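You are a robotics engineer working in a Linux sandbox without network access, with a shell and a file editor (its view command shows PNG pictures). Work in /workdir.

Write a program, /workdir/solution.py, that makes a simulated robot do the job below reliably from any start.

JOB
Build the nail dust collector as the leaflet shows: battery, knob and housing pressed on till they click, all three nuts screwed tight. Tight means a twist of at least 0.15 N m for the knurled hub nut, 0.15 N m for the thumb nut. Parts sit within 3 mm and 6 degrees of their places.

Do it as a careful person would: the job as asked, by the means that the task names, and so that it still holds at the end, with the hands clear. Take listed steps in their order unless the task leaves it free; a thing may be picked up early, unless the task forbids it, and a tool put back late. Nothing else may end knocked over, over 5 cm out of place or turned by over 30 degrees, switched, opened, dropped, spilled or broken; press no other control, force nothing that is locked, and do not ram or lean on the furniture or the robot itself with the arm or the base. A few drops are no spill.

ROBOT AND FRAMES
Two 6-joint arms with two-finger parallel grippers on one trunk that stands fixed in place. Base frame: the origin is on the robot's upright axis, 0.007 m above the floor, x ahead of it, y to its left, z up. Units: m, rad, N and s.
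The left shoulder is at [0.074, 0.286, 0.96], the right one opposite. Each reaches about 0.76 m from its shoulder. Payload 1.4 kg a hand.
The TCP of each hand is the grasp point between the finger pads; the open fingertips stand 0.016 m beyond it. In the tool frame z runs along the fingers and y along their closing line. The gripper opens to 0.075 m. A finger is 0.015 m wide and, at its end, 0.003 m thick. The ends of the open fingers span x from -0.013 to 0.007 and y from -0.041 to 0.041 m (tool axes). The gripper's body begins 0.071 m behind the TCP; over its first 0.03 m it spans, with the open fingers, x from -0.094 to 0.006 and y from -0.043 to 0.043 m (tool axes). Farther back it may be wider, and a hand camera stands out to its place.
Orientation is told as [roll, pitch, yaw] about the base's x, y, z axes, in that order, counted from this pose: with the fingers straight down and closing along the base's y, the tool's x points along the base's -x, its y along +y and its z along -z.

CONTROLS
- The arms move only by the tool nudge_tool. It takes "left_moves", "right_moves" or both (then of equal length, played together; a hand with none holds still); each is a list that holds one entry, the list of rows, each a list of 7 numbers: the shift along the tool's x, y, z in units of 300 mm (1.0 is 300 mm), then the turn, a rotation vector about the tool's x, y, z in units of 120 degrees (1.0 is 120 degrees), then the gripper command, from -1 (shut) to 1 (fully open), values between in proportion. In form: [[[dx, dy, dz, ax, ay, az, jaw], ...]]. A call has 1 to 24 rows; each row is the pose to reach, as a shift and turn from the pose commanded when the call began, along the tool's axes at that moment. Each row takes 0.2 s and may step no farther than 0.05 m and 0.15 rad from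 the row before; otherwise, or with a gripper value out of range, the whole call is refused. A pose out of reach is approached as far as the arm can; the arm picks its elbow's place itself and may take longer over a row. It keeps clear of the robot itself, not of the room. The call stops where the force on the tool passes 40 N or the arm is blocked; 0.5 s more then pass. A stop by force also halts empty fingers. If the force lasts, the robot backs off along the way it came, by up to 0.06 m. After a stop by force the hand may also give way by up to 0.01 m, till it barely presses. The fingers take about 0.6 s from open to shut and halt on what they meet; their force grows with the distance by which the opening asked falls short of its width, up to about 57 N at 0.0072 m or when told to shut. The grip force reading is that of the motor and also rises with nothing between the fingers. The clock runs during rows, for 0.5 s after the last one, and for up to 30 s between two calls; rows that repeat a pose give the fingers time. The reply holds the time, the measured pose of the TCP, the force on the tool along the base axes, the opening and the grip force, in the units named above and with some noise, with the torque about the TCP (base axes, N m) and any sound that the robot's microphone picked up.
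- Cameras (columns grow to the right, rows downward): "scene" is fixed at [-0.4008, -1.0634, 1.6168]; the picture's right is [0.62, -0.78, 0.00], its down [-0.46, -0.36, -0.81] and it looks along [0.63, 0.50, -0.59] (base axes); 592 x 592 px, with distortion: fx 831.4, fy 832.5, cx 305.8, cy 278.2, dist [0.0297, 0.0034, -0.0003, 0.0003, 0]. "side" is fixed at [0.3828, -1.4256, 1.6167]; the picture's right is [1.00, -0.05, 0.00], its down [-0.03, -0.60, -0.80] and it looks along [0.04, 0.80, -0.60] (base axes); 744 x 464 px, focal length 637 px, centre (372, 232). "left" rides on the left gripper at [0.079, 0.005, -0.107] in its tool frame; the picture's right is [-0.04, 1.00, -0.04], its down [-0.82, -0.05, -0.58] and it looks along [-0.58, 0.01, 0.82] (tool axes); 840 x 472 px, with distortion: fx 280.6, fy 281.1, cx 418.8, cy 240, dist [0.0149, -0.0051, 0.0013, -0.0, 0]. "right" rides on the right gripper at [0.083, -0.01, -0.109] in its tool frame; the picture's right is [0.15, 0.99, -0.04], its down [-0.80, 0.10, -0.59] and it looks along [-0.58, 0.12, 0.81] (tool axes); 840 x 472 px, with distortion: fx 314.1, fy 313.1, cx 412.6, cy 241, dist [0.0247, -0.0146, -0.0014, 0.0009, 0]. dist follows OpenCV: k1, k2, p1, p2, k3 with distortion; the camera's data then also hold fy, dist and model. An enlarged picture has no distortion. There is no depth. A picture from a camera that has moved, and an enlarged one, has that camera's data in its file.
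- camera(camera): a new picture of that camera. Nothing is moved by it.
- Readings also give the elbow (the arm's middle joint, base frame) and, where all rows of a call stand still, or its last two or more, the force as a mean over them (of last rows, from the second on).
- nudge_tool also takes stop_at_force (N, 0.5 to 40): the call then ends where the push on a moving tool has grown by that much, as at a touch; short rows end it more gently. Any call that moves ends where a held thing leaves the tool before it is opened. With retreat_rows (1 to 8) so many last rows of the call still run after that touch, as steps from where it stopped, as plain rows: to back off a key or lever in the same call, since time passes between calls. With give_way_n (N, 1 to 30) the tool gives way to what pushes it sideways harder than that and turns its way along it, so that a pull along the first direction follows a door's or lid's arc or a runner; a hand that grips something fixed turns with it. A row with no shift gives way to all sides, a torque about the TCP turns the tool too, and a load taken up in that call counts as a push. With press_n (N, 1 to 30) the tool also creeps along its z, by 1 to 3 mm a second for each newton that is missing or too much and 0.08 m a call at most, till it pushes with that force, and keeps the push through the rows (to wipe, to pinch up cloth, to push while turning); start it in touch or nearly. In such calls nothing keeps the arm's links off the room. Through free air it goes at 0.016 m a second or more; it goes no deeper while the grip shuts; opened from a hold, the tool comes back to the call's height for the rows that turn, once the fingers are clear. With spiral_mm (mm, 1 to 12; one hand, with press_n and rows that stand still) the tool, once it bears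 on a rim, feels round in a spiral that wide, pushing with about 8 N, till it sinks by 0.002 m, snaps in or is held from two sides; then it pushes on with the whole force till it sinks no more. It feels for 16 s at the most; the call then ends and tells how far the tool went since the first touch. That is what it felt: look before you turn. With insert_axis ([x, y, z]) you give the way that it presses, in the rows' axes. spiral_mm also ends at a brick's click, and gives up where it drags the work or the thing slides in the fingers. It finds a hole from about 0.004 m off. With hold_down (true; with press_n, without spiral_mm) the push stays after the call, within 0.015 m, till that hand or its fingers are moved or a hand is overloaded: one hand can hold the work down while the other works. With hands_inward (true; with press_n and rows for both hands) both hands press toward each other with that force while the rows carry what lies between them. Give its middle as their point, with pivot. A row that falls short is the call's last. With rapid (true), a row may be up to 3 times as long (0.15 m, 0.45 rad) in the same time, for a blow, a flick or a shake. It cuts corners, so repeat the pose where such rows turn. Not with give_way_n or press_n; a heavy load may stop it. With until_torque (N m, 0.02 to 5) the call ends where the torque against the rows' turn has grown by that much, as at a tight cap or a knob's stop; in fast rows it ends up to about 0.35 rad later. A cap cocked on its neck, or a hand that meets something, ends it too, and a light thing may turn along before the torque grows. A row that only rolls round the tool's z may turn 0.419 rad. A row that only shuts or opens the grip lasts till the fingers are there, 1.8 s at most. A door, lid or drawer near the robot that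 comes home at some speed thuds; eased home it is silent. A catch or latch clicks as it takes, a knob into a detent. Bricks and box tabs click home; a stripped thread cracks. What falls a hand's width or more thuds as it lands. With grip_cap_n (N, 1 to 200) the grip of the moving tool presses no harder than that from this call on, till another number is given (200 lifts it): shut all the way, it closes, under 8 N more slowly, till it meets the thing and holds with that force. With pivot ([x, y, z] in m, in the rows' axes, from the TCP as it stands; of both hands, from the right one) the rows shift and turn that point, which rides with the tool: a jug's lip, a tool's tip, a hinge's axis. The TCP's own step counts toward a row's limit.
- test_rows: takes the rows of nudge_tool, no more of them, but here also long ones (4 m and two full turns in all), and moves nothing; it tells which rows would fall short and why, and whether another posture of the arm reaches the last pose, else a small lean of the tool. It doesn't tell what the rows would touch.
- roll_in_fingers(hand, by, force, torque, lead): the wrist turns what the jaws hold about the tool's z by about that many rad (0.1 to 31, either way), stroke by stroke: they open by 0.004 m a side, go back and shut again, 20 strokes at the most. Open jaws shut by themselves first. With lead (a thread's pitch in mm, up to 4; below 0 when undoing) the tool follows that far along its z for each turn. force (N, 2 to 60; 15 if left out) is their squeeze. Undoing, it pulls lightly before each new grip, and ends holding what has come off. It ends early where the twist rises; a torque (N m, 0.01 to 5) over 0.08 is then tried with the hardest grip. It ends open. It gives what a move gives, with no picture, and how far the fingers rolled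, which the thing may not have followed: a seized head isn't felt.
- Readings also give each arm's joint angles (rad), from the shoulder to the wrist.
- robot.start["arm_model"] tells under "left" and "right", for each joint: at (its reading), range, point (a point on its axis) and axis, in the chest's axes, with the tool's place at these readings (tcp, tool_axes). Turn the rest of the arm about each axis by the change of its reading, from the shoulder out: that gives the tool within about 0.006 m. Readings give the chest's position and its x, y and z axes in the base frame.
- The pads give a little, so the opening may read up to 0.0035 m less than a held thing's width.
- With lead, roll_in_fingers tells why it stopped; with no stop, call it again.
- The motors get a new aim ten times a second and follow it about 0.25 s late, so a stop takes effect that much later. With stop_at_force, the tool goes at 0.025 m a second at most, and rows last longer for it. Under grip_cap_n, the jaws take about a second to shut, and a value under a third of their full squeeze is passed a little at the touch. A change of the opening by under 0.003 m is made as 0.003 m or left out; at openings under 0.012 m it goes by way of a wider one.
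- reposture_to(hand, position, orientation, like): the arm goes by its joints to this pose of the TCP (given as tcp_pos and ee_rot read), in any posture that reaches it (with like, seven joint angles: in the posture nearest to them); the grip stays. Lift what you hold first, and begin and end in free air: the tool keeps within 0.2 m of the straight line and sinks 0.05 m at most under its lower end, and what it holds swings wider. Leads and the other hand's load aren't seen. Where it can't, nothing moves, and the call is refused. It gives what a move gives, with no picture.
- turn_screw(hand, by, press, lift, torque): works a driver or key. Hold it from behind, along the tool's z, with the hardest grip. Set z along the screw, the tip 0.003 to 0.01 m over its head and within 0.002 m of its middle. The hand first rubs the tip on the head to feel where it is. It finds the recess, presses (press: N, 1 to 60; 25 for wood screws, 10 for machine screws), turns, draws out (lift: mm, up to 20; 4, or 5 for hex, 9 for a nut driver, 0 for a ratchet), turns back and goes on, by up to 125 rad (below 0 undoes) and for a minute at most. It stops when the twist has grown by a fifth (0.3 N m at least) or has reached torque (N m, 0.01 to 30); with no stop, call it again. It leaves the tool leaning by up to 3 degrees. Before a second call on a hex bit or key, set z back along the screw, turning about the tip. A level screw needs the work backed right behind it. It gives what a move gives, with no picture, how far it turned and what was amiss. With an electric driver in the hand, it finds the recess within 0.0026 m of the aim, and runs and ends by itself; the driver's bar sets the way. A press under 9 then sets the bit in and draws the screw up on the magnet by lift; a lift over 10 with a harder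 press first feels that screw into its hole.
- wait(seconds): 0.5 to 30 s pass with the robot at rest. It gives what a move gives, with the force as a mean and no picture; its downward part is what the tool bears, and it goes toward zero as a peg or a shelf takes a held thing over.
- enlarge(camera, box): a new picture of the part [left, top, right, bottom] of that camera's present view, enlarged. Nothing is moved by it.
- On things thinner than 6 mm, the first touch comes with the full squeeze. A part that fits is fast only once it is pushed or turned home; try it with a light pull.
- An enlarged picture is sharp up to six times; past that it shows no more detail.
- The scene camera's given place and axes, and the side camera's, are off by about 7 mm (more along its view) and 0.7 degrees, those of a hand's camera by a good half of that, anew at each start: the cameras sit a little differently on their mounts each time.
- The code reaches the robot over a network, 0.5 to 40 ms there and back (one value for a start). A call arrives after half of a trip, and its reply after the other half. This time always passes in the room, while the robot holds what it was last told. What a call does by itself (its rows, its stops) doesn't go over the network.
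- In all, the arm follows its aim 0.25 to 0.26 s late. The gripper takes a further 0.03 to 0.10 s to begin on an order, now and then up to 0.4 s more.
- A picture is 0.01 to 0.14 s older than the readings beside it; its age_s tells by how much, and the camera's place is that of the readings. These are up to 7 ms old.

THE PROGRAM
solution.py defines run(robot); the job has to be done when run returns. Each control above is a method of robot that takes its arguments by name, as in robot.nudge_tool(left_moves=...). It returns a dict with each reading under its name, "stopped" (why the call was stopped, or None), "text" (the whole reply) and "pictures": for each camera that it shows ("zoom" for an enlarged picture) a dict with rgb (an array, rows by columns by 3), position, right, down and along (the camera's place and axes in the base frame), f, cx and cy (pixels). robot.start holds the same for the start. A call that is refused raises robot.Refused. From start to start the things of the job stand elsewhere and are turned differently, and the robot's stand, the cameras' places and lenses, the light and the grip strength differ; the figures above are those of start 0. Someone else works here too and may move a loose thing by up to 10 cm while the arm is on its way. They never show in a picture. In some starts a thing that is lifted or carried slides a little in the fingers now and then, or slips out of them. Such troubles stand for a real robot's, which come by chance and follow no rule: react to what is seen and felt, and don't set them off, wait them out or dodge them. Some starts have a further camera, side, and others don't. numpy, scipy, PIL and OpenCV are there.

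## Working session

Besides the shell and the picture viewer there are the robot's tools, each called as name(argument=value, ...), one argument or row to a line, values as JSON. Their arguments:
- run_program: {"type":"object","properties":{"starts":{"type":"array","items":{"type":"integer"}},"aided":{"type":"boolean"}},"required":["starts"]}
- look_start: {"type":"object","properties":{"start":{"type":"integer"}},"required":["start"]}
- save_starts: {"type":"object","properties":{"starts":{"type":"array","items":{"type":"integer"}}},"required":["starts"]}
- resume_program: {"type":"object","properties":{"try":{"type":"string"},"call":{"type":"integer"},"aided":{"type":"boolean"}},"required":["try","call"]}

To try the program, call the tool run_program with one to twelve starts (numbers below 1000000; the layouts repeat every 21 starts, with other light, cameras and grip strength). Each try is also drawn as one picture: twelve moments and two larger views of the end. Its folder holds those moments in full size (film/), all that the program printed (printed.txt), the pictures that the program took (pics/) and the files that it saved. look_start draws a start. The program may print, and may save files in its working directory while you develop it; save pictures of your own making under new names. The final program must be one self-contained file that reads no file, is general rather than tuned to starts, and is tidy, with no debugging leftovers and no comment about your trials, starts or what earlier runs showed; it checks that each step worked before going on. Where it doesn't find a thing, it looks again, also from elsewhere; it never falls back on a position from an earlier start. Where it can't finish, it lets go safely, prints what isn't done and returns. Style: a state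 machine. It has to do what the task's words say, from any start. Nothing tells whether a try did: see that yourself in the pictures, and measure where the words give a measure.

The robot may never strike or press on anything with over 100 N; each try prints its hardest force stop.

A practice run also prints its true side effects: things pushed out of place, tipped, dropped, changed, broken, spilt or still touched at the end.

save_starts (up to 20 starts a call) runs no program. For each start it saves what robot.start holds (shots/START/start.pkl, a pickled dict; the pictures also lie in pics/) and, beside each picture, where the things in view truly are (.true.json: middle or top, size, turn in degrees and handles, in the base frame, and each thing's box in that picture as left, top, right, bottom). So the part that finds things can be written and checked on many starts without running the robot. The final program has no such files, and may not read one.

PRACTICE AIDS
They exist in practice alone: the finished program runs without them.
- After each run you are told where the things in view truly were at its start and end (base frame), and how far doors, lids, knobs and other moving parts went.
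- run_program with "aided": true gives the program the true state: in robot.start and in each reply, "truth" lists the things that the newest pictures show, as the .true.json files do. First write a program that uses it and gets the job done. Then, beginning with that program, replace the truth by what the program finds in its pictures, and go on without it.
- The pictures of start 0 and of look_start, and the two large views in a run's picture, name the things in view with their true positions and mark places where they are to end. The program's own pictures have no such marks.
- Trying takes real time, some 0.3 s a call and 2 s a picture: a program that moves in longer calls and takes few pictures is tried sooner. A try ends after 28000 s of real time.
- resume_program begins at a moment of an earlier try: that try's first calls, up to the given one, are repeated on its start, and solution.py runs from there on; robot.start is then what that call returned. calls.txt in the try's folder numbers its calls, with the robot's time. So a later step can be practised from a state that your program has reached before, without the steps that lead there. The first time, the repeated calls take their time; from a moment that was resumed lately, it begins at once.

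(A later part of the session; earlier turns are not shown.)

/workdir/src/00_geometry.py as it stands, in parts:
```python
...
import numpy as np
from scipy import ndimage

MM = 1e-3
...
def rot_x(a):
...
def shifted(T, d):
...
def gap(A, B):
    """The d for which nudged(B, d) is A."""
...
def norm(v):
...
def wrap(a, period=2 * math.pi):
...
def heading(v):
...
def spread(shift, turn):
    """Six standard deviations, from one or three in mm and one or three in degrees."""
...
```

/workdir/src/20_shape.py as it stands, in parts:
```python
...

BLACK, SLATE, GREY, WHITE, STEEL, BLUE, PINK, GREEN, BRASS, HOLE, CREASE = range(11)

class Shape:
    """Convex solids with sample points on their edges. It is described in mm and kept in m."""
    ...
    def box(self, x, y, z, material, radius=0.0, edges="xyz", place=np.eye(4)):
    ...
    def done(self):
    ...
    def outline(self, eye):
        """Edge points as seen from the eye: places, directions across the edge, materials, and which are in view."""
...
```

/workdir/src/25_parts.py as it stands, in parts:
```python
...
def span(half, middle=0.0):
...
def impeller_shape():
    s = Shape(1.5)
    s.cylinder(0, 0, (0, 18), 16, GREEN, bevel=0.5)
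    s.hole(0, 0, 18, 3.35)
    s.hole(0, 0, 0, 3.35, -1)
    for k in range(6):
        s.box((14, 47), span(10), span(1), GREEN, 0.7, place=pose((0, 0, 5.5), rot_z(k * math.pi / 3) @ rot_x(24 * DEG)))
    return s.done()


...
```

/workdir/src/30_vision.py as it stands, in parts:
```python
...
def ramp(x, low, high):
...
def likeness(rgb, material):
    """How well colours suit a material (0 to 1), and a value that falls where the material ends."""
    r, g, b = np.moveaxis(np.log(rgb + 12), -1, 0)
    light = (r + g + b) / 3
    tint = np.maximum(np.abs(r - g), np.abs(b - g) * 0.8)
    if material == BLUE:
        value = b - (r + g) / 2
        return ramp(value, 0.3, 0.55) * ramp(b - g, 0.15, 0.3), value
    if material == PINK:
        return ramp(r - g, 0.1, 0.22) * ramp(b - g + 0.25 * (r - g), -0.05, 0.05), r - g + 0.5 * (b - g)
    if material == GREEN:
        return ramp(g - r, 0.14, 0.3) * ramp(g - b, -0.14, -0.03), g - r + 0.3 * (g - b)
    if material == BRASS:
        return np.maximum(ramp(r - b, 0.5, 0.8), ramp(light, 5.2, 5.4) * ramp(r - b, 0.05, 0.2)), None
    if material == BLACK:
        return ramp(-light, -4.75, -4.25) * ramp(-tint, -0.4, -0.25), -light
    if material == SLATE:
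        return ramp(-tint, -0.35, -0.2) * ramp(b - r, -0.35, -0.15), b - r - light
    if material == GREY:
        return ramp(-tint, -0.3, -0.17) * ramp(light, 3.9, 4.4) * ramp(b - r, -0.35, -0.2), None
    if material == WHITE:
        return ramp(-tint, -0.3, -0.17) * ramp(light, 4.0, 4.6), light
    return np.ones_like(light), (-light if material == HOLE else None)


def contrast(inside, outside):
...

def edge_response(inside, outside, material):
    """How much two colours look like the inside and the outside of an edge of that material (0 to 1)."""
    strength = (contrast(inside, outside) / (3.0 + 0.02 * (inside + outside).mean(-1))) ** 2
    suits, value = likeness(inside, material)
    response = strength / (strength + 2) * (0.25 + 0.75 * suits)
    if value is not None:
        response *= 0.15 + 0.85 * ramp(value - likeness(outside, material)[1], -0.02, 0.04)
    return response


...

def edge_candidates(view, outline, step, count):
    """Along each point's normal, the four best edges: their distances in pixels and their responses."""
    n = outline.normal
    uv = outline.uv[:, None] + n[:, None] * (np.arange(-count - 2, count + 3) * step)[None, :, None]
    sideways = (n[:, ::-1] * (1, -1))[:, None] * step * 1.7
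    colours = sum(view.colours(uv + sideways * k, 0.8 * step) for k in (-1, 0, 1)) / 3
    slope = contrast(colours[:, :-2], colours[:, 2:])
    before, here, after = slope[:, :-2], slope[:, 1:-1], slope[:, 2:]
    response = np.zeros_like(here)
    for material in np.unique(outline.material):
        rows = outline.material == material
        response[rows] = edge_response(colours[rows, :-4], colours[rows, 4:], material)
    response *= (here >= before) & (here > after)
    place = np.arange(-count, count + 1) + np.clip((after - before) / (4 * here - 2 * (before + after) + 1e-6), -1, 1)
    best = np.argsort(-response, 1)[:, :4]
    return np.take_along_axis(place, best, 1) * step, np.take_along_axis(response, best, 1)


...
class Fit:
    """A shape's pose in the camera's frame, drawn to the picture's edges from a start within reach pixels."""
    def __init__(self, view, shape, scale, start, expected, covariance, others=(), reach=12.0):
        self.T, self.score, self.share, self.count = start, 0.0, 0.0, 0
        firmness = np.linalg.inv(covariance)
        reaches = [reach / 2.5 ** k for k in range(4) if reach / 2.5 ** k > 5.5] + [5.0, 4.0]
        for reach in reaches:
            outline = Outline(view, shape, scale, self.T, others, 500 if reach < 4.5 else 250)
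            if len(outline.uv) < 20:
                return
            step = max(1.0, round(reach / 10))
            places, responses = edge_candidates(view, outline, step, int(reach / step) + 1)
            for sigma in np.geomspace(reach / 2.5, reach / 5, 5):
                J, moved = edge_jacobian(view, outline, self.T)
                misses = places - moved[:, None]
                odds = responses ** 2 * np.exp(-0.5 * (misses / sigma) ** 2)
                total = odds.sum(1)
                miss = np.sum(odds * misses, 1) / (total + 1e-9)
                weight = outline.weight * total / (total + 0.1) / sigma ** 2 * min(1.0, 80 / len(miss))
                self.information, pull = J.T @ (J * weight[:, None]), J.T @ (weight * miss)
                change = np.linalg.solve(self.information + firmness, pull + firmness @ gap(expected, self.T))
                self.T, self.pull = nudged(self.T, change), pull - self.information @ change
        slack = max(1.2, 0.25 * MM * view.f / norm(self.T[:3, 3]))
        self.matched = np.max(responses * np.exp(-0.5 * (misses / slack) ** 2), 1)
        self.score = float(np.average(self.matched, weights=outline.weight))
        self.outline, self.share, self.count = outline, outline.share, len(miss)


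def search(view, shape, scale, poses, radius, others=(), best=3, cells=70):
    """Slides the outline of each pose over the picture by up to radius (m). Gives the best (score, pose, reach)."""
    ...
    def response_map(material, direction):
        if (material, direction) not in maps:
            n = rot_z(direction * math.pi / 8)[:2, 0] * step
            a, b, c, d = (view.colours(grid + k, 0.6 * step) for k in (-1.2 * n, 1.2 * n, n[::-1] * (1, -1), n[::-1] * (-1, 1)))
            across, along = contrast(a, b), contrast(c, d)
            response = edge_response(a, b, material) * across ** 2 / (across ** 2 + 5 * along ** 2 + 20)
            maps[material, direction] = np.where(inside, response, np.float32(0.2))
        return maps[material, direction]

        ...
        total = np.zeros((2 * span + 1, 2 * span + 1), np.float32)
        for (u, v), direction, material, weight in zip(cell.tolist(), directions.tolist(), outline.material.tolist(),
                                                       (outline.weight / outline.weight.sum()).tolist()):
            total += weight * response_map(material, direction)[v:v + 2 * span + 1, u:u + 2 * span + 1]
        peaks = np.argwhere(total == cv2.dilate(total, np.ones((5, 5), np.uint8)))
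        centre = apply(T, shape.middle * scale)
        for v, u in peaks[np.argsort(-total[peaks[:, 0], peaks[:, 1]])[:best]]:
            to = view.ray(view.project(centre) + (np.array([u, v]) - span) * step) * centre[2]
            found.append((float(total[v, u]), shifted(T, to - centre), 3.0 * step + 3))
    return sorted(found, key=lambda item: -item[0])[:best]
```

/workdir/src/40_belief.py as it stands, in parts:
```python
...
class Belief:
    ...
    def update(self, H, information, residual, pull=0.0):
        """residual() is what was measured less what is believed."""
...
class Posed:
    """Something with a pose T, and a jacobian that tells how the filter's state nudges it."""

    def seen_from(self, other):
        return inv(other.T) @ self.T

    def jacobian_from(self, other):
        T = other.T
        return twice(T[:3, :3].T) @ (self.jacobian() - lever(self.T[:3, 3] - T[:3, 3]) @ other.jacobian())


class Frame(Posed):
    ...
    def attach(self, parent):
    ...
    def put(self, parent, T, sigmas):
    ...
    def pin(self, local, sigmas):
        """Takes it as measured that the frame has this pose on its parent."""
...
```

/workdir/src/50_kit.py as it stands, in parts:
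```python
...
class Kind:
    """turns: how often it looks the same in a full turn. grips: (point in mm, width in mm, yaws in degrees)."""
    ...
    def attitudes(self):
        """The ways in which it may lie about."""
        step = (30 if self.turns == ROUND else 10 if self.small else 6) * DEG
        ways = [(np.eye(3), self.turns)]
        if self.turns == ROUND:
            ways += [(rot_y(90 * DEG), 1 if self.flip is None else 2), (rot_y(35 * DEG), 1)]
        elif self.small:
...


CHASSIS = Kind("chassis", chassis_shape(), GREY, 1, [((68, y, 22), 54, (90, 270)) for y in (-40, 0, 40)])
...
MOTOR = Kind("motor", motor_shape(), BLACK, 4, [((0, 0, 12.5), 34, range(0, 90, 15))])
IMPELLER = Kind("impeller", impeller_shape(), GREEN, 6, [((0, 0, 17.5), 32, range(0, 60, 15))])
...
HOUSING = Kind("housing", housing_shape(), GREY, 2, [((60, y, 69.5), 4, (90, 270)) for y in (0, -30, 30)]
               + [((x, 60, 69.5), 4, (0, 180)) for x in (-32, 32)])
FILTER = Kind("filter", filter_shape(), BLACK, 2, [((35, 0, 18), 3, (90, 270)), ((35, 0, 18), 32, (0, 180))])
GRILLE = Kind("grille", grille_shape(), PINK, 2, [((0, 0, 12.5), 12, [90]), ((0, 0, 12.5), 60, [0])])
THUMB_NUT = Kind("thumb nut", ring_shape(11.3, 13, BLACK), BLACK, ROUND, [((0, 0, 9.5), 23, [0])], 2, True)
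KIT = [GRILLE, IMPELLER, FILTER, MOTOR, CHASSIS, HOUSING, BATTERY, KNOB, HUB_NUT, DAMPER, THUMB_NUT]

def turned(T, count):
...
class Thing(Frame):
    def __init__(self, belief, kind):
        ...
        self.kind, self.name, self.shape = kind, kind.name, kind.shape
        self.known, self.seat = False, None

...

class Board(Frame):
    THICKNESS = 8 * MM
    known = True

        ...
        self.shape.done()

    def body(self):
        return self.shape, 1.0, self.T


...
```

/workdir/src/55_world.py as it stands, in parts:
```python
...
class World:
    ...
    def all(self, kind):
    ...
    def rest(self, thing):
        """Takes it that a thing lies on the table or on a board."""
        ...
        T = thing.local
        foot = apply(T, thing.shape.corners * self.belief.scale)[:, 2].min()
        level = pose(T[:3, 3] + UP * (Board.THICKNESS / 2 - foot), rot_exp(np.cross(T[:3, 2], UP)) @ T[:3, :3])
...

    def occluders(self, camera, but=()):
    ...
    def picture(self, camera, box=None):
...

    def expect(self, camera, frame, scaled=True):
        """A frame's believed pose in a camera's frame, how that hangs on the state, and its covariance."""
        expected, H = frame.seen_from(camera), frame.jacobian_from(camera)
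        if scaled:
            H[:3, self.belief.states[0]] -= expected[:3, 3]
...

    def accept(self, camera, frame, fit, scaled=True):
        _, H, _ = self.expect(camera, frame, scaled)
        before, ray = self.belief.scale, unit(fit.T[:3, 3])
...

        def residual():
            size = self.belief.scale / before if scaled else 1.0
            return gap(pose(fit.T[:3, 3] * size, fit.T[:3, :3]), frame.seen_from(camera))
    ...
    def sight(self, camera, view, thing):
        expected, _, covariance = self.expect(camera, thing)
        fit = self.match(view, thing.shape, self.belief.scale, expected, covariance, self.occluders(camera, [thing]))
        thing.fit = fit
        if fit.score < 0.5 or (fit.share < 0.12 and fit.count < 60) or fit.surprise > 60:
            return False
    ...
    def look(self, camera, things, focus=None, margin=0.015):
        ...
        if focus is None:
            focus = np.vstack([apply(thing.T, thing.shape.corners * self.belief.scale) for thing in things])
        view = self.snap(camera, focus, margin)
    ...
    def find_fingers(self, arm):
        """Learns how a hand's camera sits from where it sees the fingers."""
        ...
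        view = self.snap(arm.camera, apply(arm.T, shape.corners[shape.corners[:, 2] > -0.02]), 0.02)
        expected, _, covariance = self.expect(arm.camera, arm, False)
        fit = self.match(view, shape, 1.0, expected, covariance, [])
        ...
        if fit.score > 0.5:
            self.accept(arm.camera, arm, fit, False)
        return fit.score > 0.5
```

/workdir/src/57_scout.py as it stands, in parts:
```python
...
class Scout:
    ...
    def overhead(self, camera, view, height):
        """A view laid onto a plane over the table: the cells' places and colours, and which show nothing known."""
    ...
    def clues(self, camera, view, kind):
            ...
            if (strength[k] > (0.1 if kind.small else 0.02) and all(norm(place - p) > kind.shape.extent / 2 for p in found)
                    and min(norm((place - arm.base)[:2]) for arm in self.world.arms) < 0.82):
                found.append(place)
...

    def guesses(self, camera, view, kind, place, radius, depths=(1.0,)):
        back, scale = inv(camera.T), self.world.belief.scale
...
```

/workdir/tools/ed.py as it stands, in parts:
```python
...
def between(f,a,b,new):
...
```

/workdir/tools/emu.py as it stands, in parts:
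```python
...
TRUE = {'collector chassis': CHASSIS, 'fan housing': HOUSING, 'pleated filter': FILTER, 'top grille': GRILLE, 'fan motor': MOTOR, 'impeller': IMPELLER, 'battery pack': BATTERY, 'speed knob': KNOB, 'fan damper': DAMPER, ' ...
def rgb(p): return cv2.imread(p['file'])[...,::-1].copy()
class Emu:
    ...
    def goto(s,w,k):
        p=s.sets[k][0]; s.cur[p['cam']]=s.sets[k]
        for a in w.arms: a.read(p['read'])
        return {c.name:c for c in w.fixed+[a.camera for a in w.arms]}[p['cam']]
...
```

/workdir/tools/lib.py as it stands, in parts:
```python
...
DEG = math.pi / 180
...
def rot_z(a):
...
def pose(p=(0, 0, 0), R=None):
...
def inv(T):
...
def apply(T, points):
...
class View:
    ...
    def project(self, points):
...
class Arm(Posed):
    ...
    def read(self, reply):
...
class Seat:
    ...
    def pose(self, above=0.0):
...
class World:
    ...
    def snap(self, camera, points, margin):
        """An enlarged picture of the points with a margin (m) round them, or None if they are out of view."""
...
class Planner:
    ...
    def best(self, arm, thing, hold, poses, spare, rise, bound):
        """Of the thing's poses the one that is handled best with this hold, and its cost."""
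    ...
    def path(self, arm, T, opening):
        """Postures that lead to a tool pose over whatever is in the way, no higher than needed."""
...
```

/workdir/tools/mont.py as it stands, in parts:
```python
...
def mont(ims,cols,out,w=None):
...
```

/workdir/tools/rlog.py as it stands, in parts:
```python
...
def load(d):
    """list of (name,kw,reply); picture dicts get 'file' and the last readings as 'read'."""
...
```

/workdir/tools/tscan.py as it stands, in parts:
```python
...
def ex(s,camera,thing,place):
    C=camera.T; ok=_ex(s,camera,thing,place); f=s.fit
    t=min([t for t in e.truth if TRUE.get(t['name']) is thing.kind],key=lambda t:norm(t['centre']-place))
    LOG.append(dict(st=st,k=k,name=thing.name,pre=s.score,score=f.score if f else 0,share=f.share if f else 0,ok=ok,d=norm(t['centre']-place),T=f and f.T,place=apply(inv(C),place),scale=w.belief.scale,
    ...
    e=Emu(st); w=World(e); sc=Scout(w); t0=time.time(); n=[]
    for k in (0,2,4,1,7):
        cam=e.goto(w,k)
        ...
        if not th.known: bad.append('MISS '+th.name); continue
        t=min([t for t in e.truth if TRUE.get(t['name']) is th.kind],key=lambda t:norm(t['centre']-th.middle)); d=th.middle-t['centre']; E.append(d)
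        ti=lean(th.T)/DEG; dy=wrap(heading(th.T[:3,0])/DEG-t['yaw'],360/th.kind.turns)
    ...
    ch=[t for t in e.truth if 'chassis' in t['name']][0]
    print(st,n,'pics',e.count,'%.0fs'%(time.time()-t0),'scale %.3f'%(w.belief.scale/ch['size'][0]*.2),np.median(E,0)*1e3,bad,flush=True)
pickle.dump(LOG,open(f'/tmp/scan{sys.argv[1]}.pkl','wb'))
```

View /tmp/m.png

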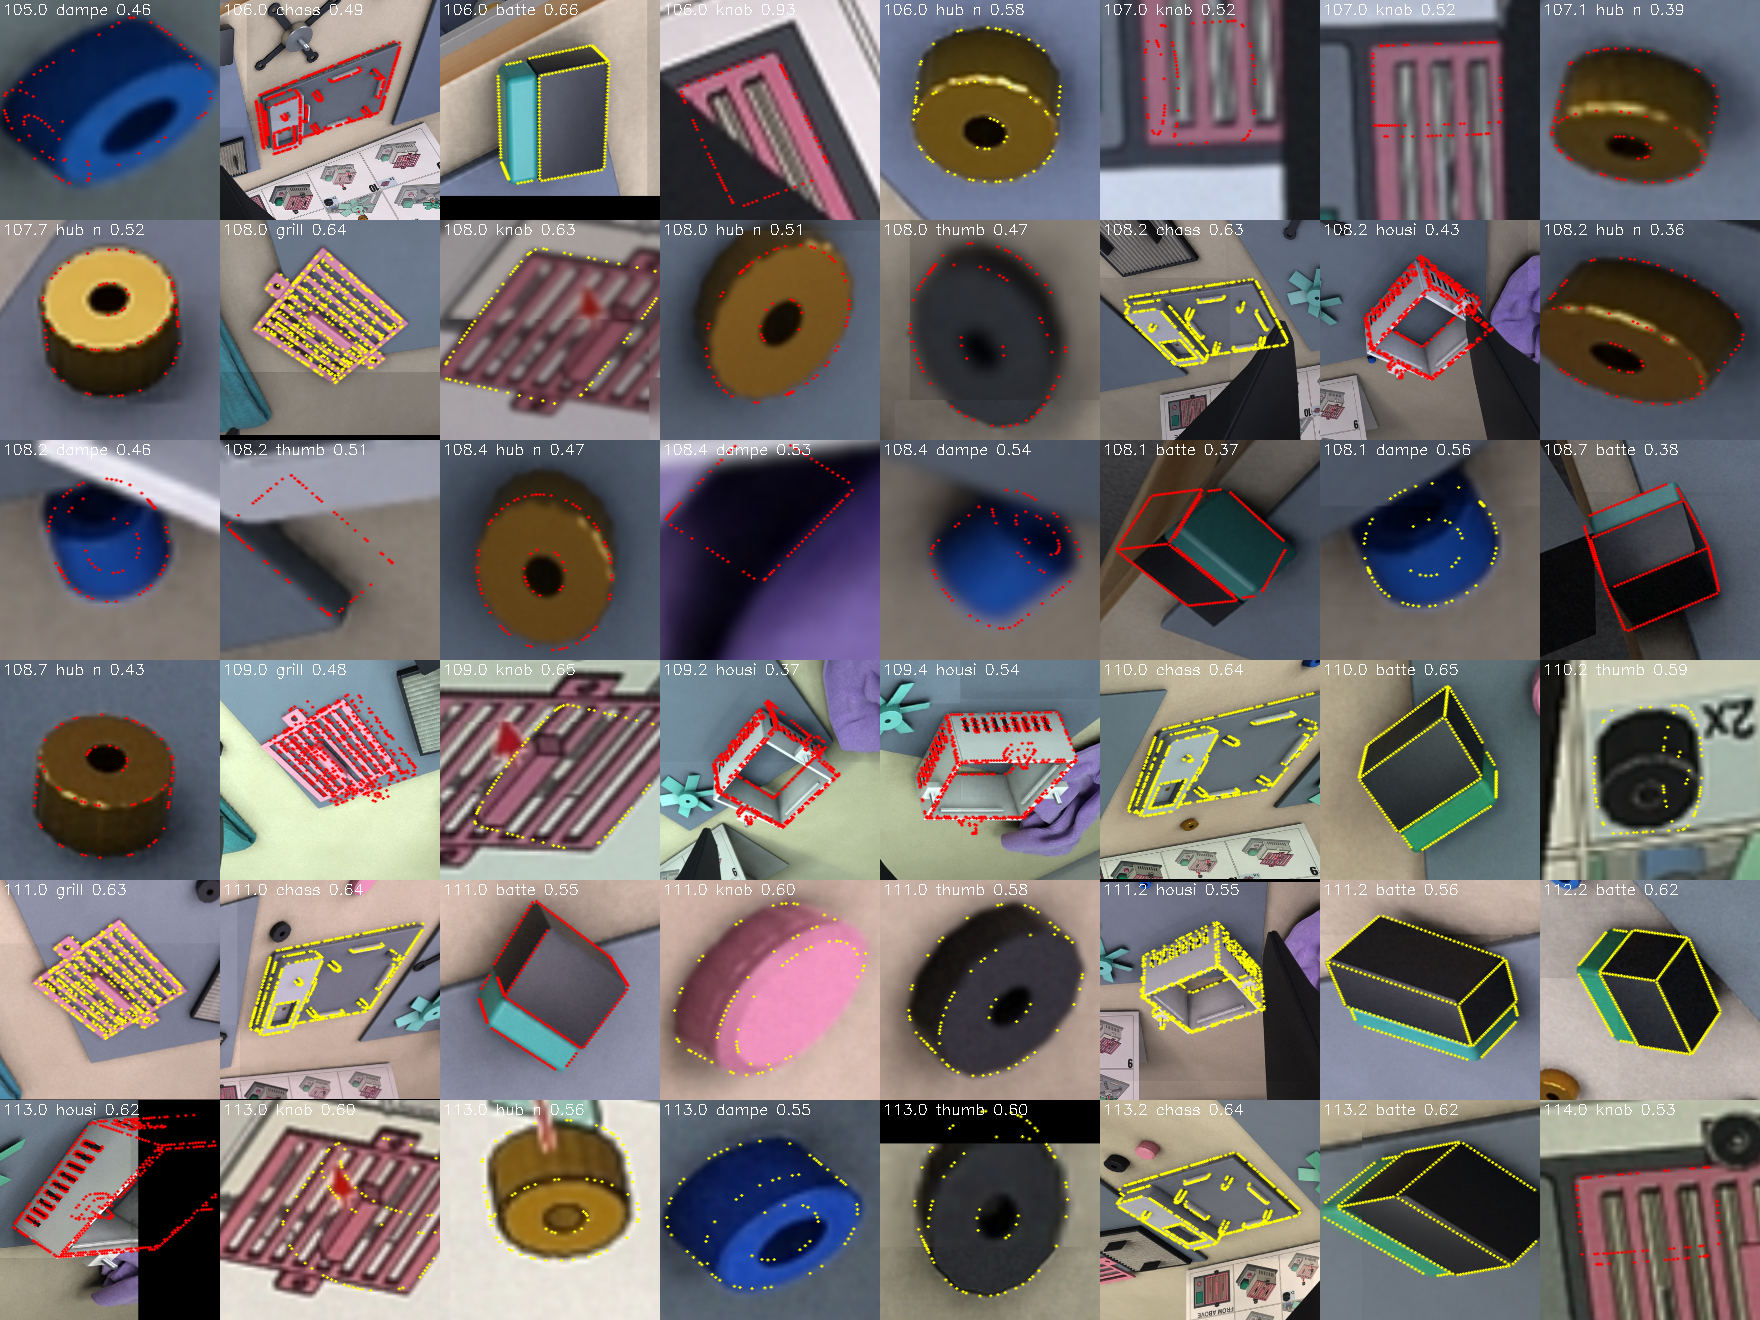

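```bash
cd /workdir && export OMP_NUM_THREADS=1; rm /tmp/m.png; cat > /tmp/l.py <<'E'
import sys; sys.path.insert(0,'tools')
from emu import *; from mont import mont
import os
T={}
for d in glob.glob('runs/0*'):
    if not os.path.exists(d+'/log.pkl'): continue
    for _,_,r in rlog.load(d):
        for t in r.get('truth') or []:
            if 'leaf' in t['name']: T[int(d.split('start')[1])%21]=t
for k,t in T.items(): print(k,t['centre'],t['size'],t['yaw'],t['foot_top_z'])
ims=[]
for k,t in list(T.items())[:4]:
    e=Emu(105+k); w=World(e)
    for j in range(7,len(e.sets)):
        c=e.goto(w,j); C=np.array(t['centre']); v=w.snap(c,C[None],.3); im=v.rgb[...,::-1].astype(np.uint8).copy(); P=pose(C,rot_z(t['yaw']*DEG)); s=np.array(t['size'])/2
        for x in (-1,1):
            for y,z in [(-1,-1),(1,-1),(0,1),(.5,1),(1,1)]:
                cv2.circle(im,tuple(v.project(apply(inv(c.T)@P,s*(x,y,z))).astype(int).tolist()),3,(0,0,255),-1)
        ims.append(im)
mont(ims[:6],3,'/tmp/m.png',520)
E
python /tmp/l.py
```

```text
16 [0.769, -0.321, 0.871] [0.42, 0.193, 0.265] -97.0 [0.738, 1.003]
4 [0.725, -0.177, 0.867] [0.42, 0.193, 0.265] -79.0 [0.734, 0.999]
19 [0.79, -0.207, 0.864] [0.42, 0.193, 0.265] -90.0 [0.731, 0.996]
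12 [0.755, -0.379, 0.875] [0.42, 0.193, 0.265] -99.0 [0.742, 1.007]
13 [0.768, -0.291, 0.865] [0.42, 0.193, 0.265] -98.0 [0.732, 0.998]
2 [0.777, -0.287, 0.876] [0.42, 0.193, 0.265] -110.0 [0.743, 1.009]
8 [0.704, -0.347, 0.877] [0.42, 0.193, 0.265] -101.0 [0.745, 1.01]
```

View /tmp/m.png

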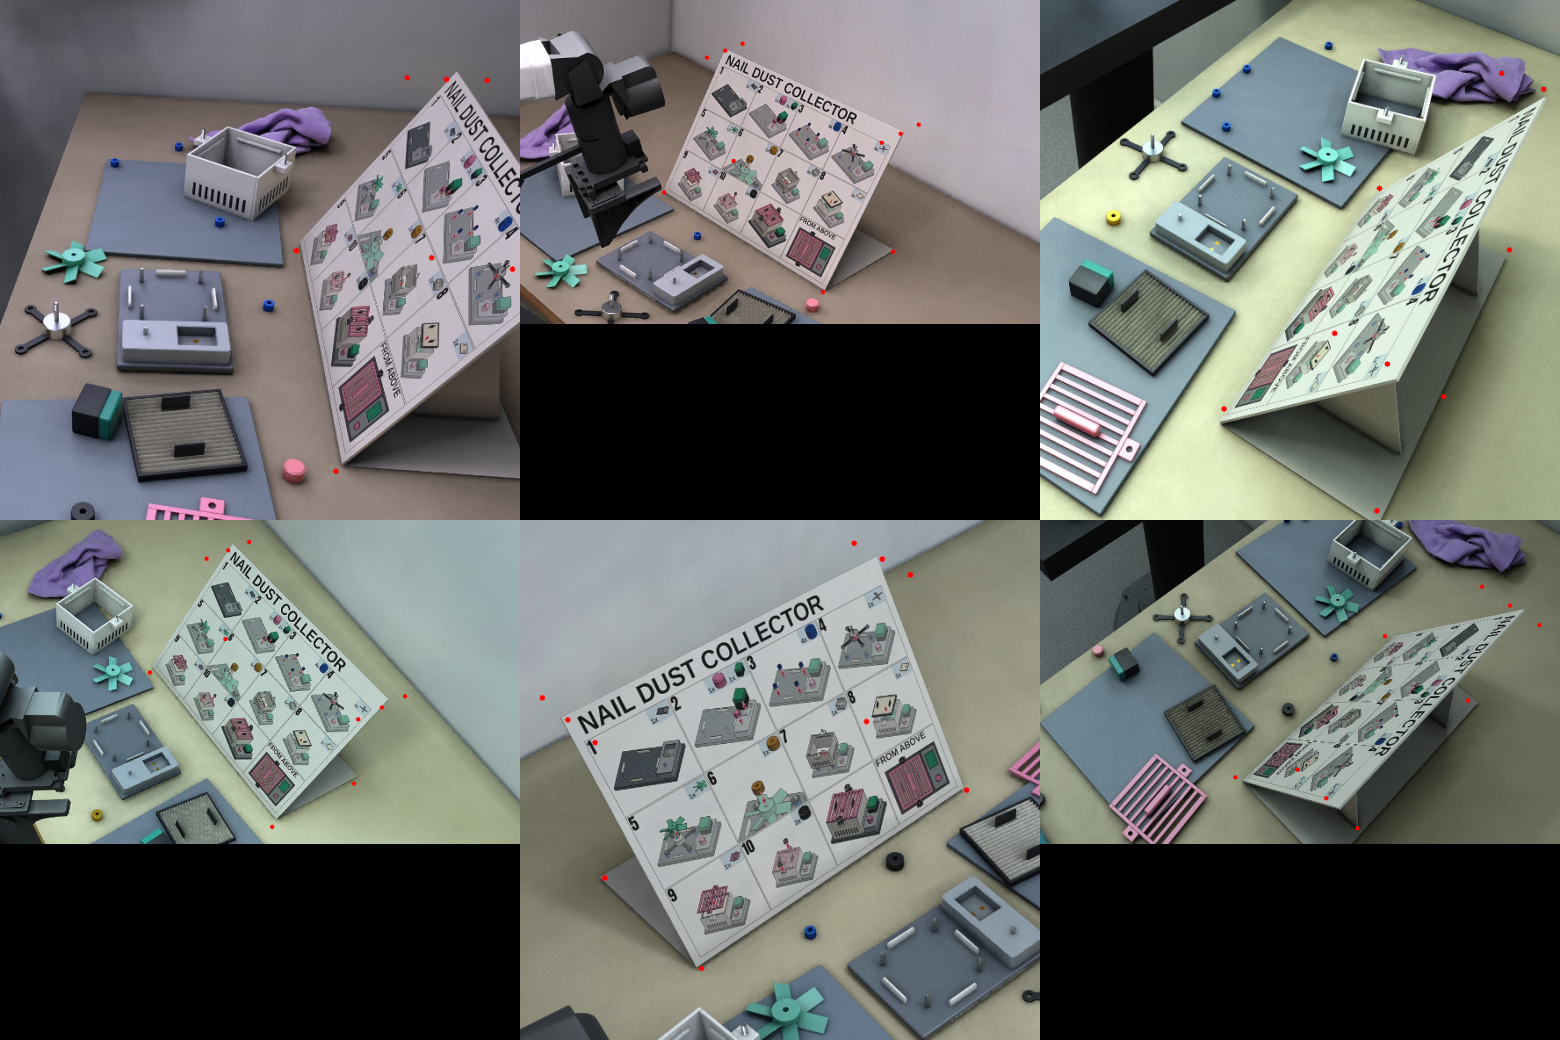

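```bash
cd /workdir && export OMP_NUM_THREADS=1; python - <<'E'
import sys; sys.path.insert(0,'tools'); from ed import *
sub('src/00_geometry.py','from scipy import ndimage','from scipy import ndimage, optimize')
sub('src/25_parts.py','s.box((14, 47), span(10), span(1), GREEN, 0.7, place=','s.box((14, 46.8), span(9.8), (0.3, 1), GREEN, 0.3, place=')
open('src/25_parts.py','a').write('''

def leaflet_shape():
    s = Shape(6, creases=False)
    s.box(span(210), (0, 297), (-2, 0), PAPER, place=pose((0, -70, 2), rot_x(62 * DEG)))
    return s.done()
''')
sub('src/20_shape.py','BRASS, HOLE, CREASE = range(11)','BRASS, PAPER, HOLE, CREASE = range(12)')
f='src/30_vision.py'
sub(f,'np.maximum(ramp(r - b, 0.5, 0.8), ramp(light, 5.2, 5.4) * ramp(r - b, 0.05, 0.2)), None','ramp(r - b, 0.3, 0.6), r - b')
sub(f,'''    return np.ones_like(light)''','''    if material == PAPER:
        return ramp(-tint, -0.22, -0.12) * ramp(light, 4.5, 4.9), None
    return np.ones_like(light)''')
between(f,'def edge_candidates','    response *= (here','''def edge_candidates(view, outline, step, count, depth):
    """Along each point's normal, the four best edges: their distances in pixels and their responses."""
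    n = outline.normal
    uv = outline.uv[:, None] + n[:, None] * (np.arange(-count - depth, count + depth + 1) * step)[None, :, None]
    sideways = (n[:, ::-1] * (1, -1))[:, None] * step * 1.7
    colours = sum(view.colours(uv + sideways * k, 0.8 * step) for k in (-1, 0, 1)) / 3
    slope = contrast(colours[:, :-2], colours[:, 2:])[:, depth - 2:depth + 2 * count + 1]
    before, here, after = slope[:, :-2], slope[:, 1:-1], slope[:, 2:]
    response = np.zeros_like(here)
    for material in np.unique(outline.material):
        rows = outline.material == material
        response[rows] = edge_response(colours[rows, :-2 * depth], colours[rows, 2 * depth:], material, 1.5 * here[rows])
''')
sub(f,'def edge_response(inside, outside, material):','def edge_response(inside, outside, material, step):')
sub(f,'strength = (contrast(inside, outside) /','strength = (step /')
sub(f,'edge_response(a, b, material)','edge_response(a, b, material, across)')
sub(f,'''            places, responses = edge_candidates(view, outline, step, int(reach / step) + 1)''','''            depth = min(4, max(2, round(1.2 * MM * view.f / norm(self.T[:3, 3]) / step)))
            places, responses = edge_candidates(view, outline, step, int(reach / step) + 1, depth)''')
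between(f,"            found.append((float(total",None,'''            found.append((float(total[v, u]), shifted(T, to - centre), 3.0 * step + 3))
    distinct = []
    for item in sorted(found, key=lambda item: -item[0]):
        gaps = (gap(item[1], other[1]) for other in distinct)
        if len(distinct) < best and all(norm(d[:3]) * per_metre > 3 * step or norm(d[3:]) > 15 * DEG for d in gaps):
            distinct.append(item)
    return distinct
''')
f='src/50_kit.py'
sub(f,'''        ways = [(np.eye(3), self.turns)]
''','''        if not self.grips:
            return [rot_z(yaw * DEG) for yaw in range(-120, -59, 3)]
        ways = [(np.eye(3), self.turns)]
''')
sub(f,'KIT = [GRILLE, IMPELLER, FILTER, MOTOR, CHASSIS, HOUSING,','LEAFLET = Kind("leaflet", leaflet_shape(), PAPER, 1, [])\nKIT = [IMPELLER, GRILLE, FILTER, MOTOR, CHASSIS, LEAFLET, HOUSING,')
between(f,"        self.known, self.seat = False, None","class Board",'''        self.known, self.seat, self.scaled = False, None, kind is not LEAFLET

    @property
    def scale(self):
        return self.belief.scale if self.scaled else 1.0

    @property
    def middle(self):
        return apply(self.T, self.shape.middle * self.scale)

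    def corners(self, T=None):
        return apply(self.T if T is None else T, self.shape.corners * self.scale)

    def body(self, T=None):
        return self.shape, self.scale, self.T if T is None else T


''')
sub('src/40_belief.py','''nudges it."""
''','''nudges it."""
    scaled = False
''')
f='src/55_world.py'
sub(f,'def expect(self, camera, frame, scaled=True)','def expect(self, camera, frame)'); sub(f,'        if scaled:','        if frame.scaled:')
sub(f,'fit, scaled=True)','fit)'); sub(f,'self.expect(camera, frame, scaled)','self.expect(camera, frame)'); sub(f,'if scaled else','if frame.scaled else')
sub(f,'arm, False)','arm)'); sub(f,'arm, fit, False)','arm, fit)'); sub(f,'thing.shape, self.belief.scale, expected','thing.shape, thing.scale, expected')
sub(f,'apply(thing.T, thing.shape.corners * self.belief.scale)','thing.corners()'); sub(f,'apply(T, thing.shape.corners * self.belief.scale)','thing.corners(T)')
sub(f,'''        expected, _, covariance = self.expect(camera, thing)
''','''        expected, _, covariance = self.expect(camera, thing)
        if apply(expected, thing.shape.middle)[2] < 0.03:
            return False
''')
f='src/57_scout.py'
sub(f,'''for arm in self.world.arms) < 0.82):''','''for arm in self.world.arms) < 0.8 + kind.shape.extent):''')
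between(f,'    def guesses',None,'''    def guesses(self, camera, view, thing, place, radius, best=1):
        """The poses near a place, in the camera's frame, that suit a view best."""
        back = inv(camera.T)
        depths = (1.0,) if sum(other.known for other in self.world.things) > 1 else (1.0, 0.93, 1.07)
        poses = [pose(apply(back, place) * depth, back[:3, :3] @ R) @ pose(-thing.shape.middle * thing.scale)
                 for depth in depths for R in thing.kind.attitudes()]
        return search(view, thing.shape, thing.scale, poses, radius, self.others(camera, thing), best)

    def others(self, camera, thing):
        return self.world.occluders(camera, self.world.boards + [thing])

    def examine(self, camera, thing, place, radius=0.012):
        """Takes a close picture of a place, and enters the thing if it is there."""
        world, shape, others = self.world, thing.shape, self.others(camera, thing)
        view = world.snap(camera, place[None], 1.3 * shape.extent + radius)

        def fitted(T, reach):
            return Fit(view, shape, thing.scale, T, T, np.diag(spread(20, 6) ** 2), others, reach)

        guesses = self.guesses(camera, view, thing, place, radius, 7 if thing.kind.small else 3) if view else []
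        fits = [fitted(T, reach) for _, T, reach in guesses]
        if thing.kind.turns == 2 and not thing.kind.small:
            fits += [fitted(turned(fit.T, 4)[1], 8.0) for fit in fits]
        self.fit = fit = max(fits, key=lambda fit: fit.score * min(1.0, fit.share / 0.8), default=None)
        if fit is None or fit.score < 0.52 or fit.share < 0.6:
            return False
        thing.put(camera, camera.T @ fit.T, spread(50, 10))
        world.accept(camera, thing, fit)
        world.rest(thing)
        thing.known = True
        return True

    def leads(self, views, thing):
        """Cameras and places that are worth a close picture, the most promising first."""
        clues = [(rank, camera, place) for camera, view in views.items()
                 for rank, place in enumerate(self.clues(camera, view, thing.kind))]
        doubtful = []
        for _, camera, place in sorted(clues, key=lambda clue: clue[0] + 2 * norm(clue[2] - clue[1].T[:3, 3])):
            if self.vacant(place, thing):
                for score, T, _ in self.guesses(camera, views[camera], thing, place, 0.6 * thing.shape.extent):
                    lead = camera, apply(camera.T @ T, thing.shape.middle * thing.scale)
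                    self.score = score
                    if score > (0.62 if thing.kind.small else 0.45):
                        yield lead
                    elif score > 0.25:
                        doubtful.append((score, lead))
        for self.score, lead in sorted(doubtful, key=lambda item: -item[0])[:thing.kind.count + 2]:
            if self.vacant(lead[1], thing):
                yield lead

    def vacant(self, place, thing):
        return all(norm((other.middle - place)[:2]) > 1.2 * thing.shape.extent for other in self.world.all(thing.kind) if other.known)

    def scan(self, cameras):
        world = self.world
        views = {camera: world.picture(camera) for camera in cameras}
        for kind in sorted(KIT, key=lambda kind: not all(thing.known for thing in world.all(kind))):
            missing = [thing for thing in world.all(kind) if not thing.known]
            for camera, place in self.leads(views, missing[0]) if missing else ():
                if self.examine(camera, missing[-1], place) and missing.pop() and not missing:
                    break
            if not kind.small and not missing:
                for camera, view in views.items():
                    world.sight(camera, view, world.all(kind)[0])
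        return views

    def votes(self, views):
        """For each cell, how many views show board there, how many the table top and how many something else."""
        middles = np.array([thing.middle for thing in self.world.things if thing.known and thing.scaled])
        among = np.zeros(self.GROUND.shape[:2], np.uint8)
        cv2.fillConvexPoly(among, cv2.convexHull(((middles - self.GROUND[0, 0]) / self.CELL)[:, 1::-1].astype(np.int32)), 1)
        votes = np.zeros((3, *among.shape), np.float32)
        for camera, view in views.items():
            _, colours, bare = self.overhead(camera, view, Board.THICKNESS)
            r, g, b = np.moveaxis(np.log(colours + 12), -1, 0)
            shade = np.stack([r - b, g - (r + b) / 2, 0.3 * g], -1)
            samples = shade[bare & (among > 0)]
            if len(samples) > 5000:
                samples = samples[np.argsort(samples[:, 0])]
                cool, warm = np.median(samples[:len(samples) // 3], 0), np.median(samples[-len(samples) // 5:], 0)
                board, top = (np.linalg.norm(shade - c, axis=-1) < norm(warm - cool) / 2 for c in (cool, warm))
                votes += np.array([board, top, ~board & ~top]) * bare * (1.0 if camera.parent else 0.5)
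        return votes

    def map_table(self, views):
        """Enters the two boards and the table's near edge."""
        world, (board, top, other) = self.world, self.votes(views)
        cells = self.GROUND[..., :2]
        evidence = board - top - 0.3 * other

        def square(p, points):
            local = np.abs((points - p[:2]) @ rot_z(p[2] * 7)[:2, :2])
            return ramp(p[3] / 2 - np.maximum(local[..., 0], local[..., 1]), -self.CELL, self.CELL)

        for _ in range(2):
            start = cells.reshape(-1, 2)[cv2.blur(evidence, (int(0.27 / self.CELL),) * 2).argmax()]
            near = np.linalg.norm(cells - start, axis=-1) < 0.26
            points, values, p = cells[near], evidence[near], np.array([*start, 0.0, 0.29])
            for _ in range(2):
                p = optimize.minimize(lambda p: -values @ square(p, points) + ((p[3] - 0.29) / MM) ** 2 / 5, p, method="Nelder-Mead",
                                      options=dict(initial_simplex=p + 0.015 * np.eye(5, 4), xatol=2e-4, fatol=3)).x
            world.boards.append(Board(world.belief, p[3]))
            landmark = min((thing for thing in world.things if thing.known and not thing.kind.small),
                           key=lambda thing: norm(thing.middle[:2] - p[:2]))
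            world.boards[-1].lay(world.table, landmark, pose((*p[:2], 0), rot_z(p[2] * 7)))
            evidence = evidence - 9 * square(p, cells)
        within = np.abs(cells[..., 1] - np.mean([b.T[1, 3] for b in world.boards])) < 0.5
        values, edges = (top + 0.3 * board - 0.6 * other)[within], []
        for yaw in np.arange(-25, 25, 0.5) * DEG:
            normal = rot_z(yaw)[:2, 0]
            before = np.cumsum(np.bincount((cells[within] @ normal / self.CELL).clip(0, 250).astype(int), values))[:250]
            edges.append((before.min(), before.argmin() * self.CELL, normal))
        world.brink = min(edges, key=lambda edge: edge[0])[1:]
''')
sub('src/50_kit.py','''    def body(self):
        return self.shape, 1.0, self.T''','''    def lay(self, table, landmark, local):
        """Puts it on the table, as well known as the landmark beside it."""
        self.put(landmark, table.T @ local, spread((2, 2, 30), (10, 10, 1)))
        self.attach(table)
        self.pin(local, spread((1e4, 1e4, 0.1), (0.02, 0.02, 1e3)))

    def body(self):
        return self.shape, 1.0, self.T''')
sub('tools/emu.py',"for a in w.arms: a.read(p['read'])","[a.read(p['read']) for a in w.arms if a.side==p['cam']]")
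f='tools/tscan.py'
between(f,'    for k in (0,2,4,1,7):','    bad=[]','''    for ks in ((0,2),(4,1)):
        ks=ks+tuple(range(7,len(e.sets))); cams=[e.goto(w,k) for k in ks]
        if not n: [w.find_fingers(a) for a in w.arms]
        if not n or n[-1]<16: V=sc.scan(cams); n.append(sum(t.known for t in w.things))
    ks=(6,3)+ks[2:]; cams=[e.goto(w,k) for k in ks]; V=sc.scan(cams); sc.map_table(V); b,t_,o=sc.votes(V)
    im=(np.dstack([b,t_,o*.4])/2.5*255).clip(0,255).astype(np.uint8); px=lambda P:((np.array(P)[:,:2]-sc.GROUND[0,0,:2])/sc.CELL)[:,::-1].astype(np.int32)
    for B in w.boards: cv2.polylines(im,[px(apply(B.T,B.shape.corners[:4]))],True,(255,255,255),1)
    d,nn=w.brink; cv2.polylines(im,[px([nn*d+nn[::-1]*(1,-1)*s for s in (-1,1)])],False,(0,255,255),1); cv2.putText(im,str(st),(5,390),0,1,(255,255,255),2); cv2.imwrite(f'/tmp/map{st}.png',im)
    BE=[]
    for t in e.truth:
        if 'board' in t['name']:
            B=min(w.boards,key=lambda B:norm(B.T[:3,3]-t['centre'])); th=min([x for x in w.things if x.known and x.scaled and x.kind.count==1],key=lambda x:norm(x.middle-t['centre'])); u=[u for u in e.truth if TRUE.get(u['name']) is th.kind][0]
            BE.append(np.r_[((B.T[:3,3]-t['centre'])-(th.middle-u['centre']))[:2]*1e3,wrap(heading(B.T[:3,0])/DEG-t['yaw'],90),(B.half*2-t['size'][0])*1e3])
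    w.robot=w.left.robot=w.right.robot=None; [c.whole.__dict__.update(rgb=None) for c in cams]; pickle.dump((w,e.truth),open(f'/tmp/world{st}.pkl','wb'))
''')
sub(f,'k=k,','k=ks[cams.index(camera)],'); sub(f,"is thing.kind],key=lambda t:norm(t['centre']-place))","is thing.kind],key=lambda t:norm(t['centre']-place),default=dict(centre=place,yaw=0,tilt=0))")
sub(f,"        t=min([t for t in e.truth if TRUE.get(t['name']) is th.kind]","        if not th.scaled: continue\n        t=min([t for t in e.truth if TRUE.get(t['name']) is th.kind]")
sub(f,"*1e3,bad,","*1e3,*BE,bad,")
E
cat > ts <<'E'
cd /workdir; ./b >/dev/null; export OMP_NUM_THREADS=1; (python tools/tscan.py a $(seq 105 115) > /tmp/a.txt 2>&1 &  python tools/tscan.py b $(seq 116 125) >/tmp/b.txt 2>&1; wait); cat /tmp/a.txt /tmp/b.txt; python tools/sscan.py
E
chmod +x ts; ./ts
```

```text
105 [16] pics 28 16s scale 0.993 [7. 5. 5.] [-1.  2.  0. -2.] []
106 [15, 16] pics 33 18s scale 0.995 [ 1.  4. -0.] [ 0. -1.  0.  0.] [-0.  0.  0. -1.] []
107 [16] pics 28 14s scale 0.994 [-9. -2. -2.] [-2.  2. -1. -4.] [-2.  1. -1. -3.] []
108 [15, 15] pics 40 27s scale 1.004 [-4.  4. -8.] [ 1. -3.  1.  2.] [-2. -1.  0.  1.] ['MISS battery', 'hub nut [  3.   4. -11.] tilt 27/0 yaw -2', 'damper [-12.  21. -17.] tilt 3/0 yaw 7']
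109 [16] pics 27 16s scale 1.036 [ 21.  -3. -14.] [-5.  2.  0. 10.] [ 2.  2.  1. 10.] ['impeller [ 21.   5. -18.] tilt 1/0 yaw 1', 'grille [ 26. -12. -11.] tilt 1/0 yaw 0', 'filter [ 24.  -7. -13.] tilt 1/0 yaw 0', 'chassis [ 21.  -1. -14.] tilt 1/0 yaw 1', 'housing [ 22.  12. -17.] tilt 1/0 yaw -0', 'battery [ 22. -12. -16.] tilt 89/90 yaw -18', 'knob [ 18. -12. -14.] tilt 0/0 yaw 5', 'hub nut [ 20.  -5. -13.] tilt 25/0 yaw -6', 'damper [214. 100.  -5.] tilt 36/0 yaw -1', 'damper [ 18.  -3. -26.] tilt 2/0 yaw -6', 'damper [ 15.   1. -25.] tilt 1/0 yaw 6', 'damper [ 13.   5. -27.] tilt 0/0 yaw -6', 'thumb nut [ 21. -17.  -9.] tilt 2/0 yaw -2', 'thumb nut [ 27. -19. -13.] tilt 3/0 yaw -4']
110 [16] pics 26 14s scale 1.000 [1. 2. 0.] [-2.  0.  0. -1.] [-2.  3.  0. -2.] []
111 [16] pics 27 15s scale 1.048 [ 13.  13. -35.] [ 3. 13. -0. 14.] [ 3.  6. -1. 14.] ['impeller [ 20.  20. -33.] tilt 1/0 yaw 1', 'grille [ 13.  -6. -36.] tilt 1/0 yaw -0', 'filter [ 16.  -1. -35.] tilt 1/0 yaw 0', 'motor [ 13.  18. -31.] tilt 1/0 yaw 0', 'chassis [ 13.   9. -30.] tilt 1/0 yaw -0', 'housing [ 21.  24. -28.] tilt 0/0 yaw -0', 'battery [ 20.  13. -47.] tilt 92/90 yaw -56', 'knob [  8.  12. -33.] tilt 1/0 yaw 6', 'hub nut [  7. -11. -38.] tilt 4/0 yaw 1', 'damper [  2.  31. -44.] tilt 0/0 yaw -2', 'damper [ 10.  42. -47.] tilt 0/0 yaw 5', 'damper [  2.  38. -43.] tilt 0/0 yaw 5', 'damper [  3.  10. -33.] tilt 1/0 yaw 6', 'thumb nut [  4.   8. -30.] tilt 2/0 yaw -2', 'thumb nut [ 14.  13. -43.] tilt 1/0 yaw 4']
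112 [16] pics 27 15s scale 0.994 [-5. -0.  2.] [-2.  2. -0. -5.] [-1.  1. -0. -3.] []
113 [16] pics 29 18s scale 0.993 [-5.  5. -0.] [-2. -1. -1. -3.] [-2.  2.  0. -4.] []
114 [16] pics 27 14s scale 0.999 [5. 4. 2.] [-3.  3.  0. -1.] [-0. -1.  0. -0.] []
115 [16] pics 27 14s scale 0.992 [4. 2. 2.] [-1. -1. -0. -2.] []
116 [16] pics 26 16s scale 1.004 [7. 2. 1.] [-2. -0. -1. -0.] []
117 [15, 16] pics 36 25s scale 0.993 [ 0.  8. -3.] [ 1. -0.  1.  0.] [-0.  0.  0. -2.] ['hub nut [  4.   5. -13.] tilt 19/0 yaw 2']
118 [16] pics 26 15s scale 0.997 [-2.  9. -3.] [-2.  2.  1. -2.] [-0. -0.  1. -1.] []
119 [16] pics 27 13s scale 1.012 [ 8. -4. -5.] [-2.  3.  0.  3.] []
120 [16] pics 26 15s scale 0.984 [ -8. -12.   3.] [-2.  1. -1. -6.] [-6.  1. -1. -8.] []
121 [16] pics 26 14s scale 0.993 [-2.  2.  4.] [-2.  1. -0. -3.] [ 1.  1. -0. -1.] []
122 [16] pics 29 17s scale 0.994 [-3.  3. -0.] [ 0.  1. -0. -1.] [-3.  2.  0. -1.] []
123 [16] pics 27 14s scale 0.997 [ 0. -1.  1.] [-2.  0. -0. -1.] [-1. -0. -0. -1.] []
124 [15, 16] pics 33 17s scale 1.000 [ 0.  1. -1.] [-2.  2. -1. -1.] [-2. -0. -1. -1.] []
125 [16] pics 27 13s scale 0.999 [2. 8. 0.] [-4.  1.  0. -2.] []
impeller 19 pre [0.46, 0.48, 0.57, 0.62, 0.66] fit [0.56, 0.57, 0.68, 0.71, 0.76] | false 2 [0.55, 0.58, 0.58] [0.67, 0.67, 0.68]
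grille 21 pre [0.47, 0.51, 0.61, 0.69, 0.71] fit [0.59, 0.61, 0.81, 0.9, 0.92] | false 0  
filter 21 pre [0.49, 0.5, 0.61, 0.7, 0.79] fit [0.75, 0.78, 0.87, 0.91, 0.94] | false 0  
motor 21 pre [0.45, 0.47, 0.52, 0.61, 0.63] fit [0.73, 0.74, 0.83, 0.87, 0.88] | false 6 [0.34, 0.37, 0.39] [0.21, 0.27, 0.29]
chassis 20 pre [0.45, 0.47, 0.54, 0.59, 0.6] fit [0.62, 0.63, 0.68, 0.78, 0.79] | false 1 [0.47, 0.47, 0.47] [0.73, 0.73, 0.73]
leaflet 29 pre [0.45, 0.46, 0.53, 0.64, 0.71] fit [0.34, 0.43, 0.61, 0.97, 0.97] | false 0  
housing 20 pre [0.38, 0.41, 0.52, 0.58, 0.61] fit [0.84, 0.85, 0.87, 0.91, 0.93] | false 6 [0.43, 0.5, 0.55] [0.46, 0.69, 0.88]
battery 27 pre [0.42, 0.47, 0.64, 0.73, 0.82] fit [0.37, 0.39, 0.69, 0.8, 0.85] | false 2 [0.31, 0.33, 0.33] [0.5, 0.51, 0.51]
knob 21 pre [0.47, 0.63, 0.68, 0.73, 0.8] fit [0.54, 0.62, 0.69, 0.75, 0.83] | false 1 [0.58, 0.58, 0.58] [0.38, 0.38, 0.38]
hub nut 21 pre [0.64, 0.69, 0.76, 0.82, 0.86] fit [0.58, 0.69, 0.81, 0.87, 0.89] | false 0  
damper 81 pre [0.5, 0.6, 0.7, 0.78, 0.84] fit [0.79, 0.82, 0.9, 0.94, 0.95] | false 4 [0.62, 0.63, 0.64] [0.76, 0.93, 0.93]
thumb nut 43 pre [0.54, 0.67, 0.77, 0.84, 0.85] fit [0.47, 0.74, 0.83, 0.88, 0.93] | false 0  
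```

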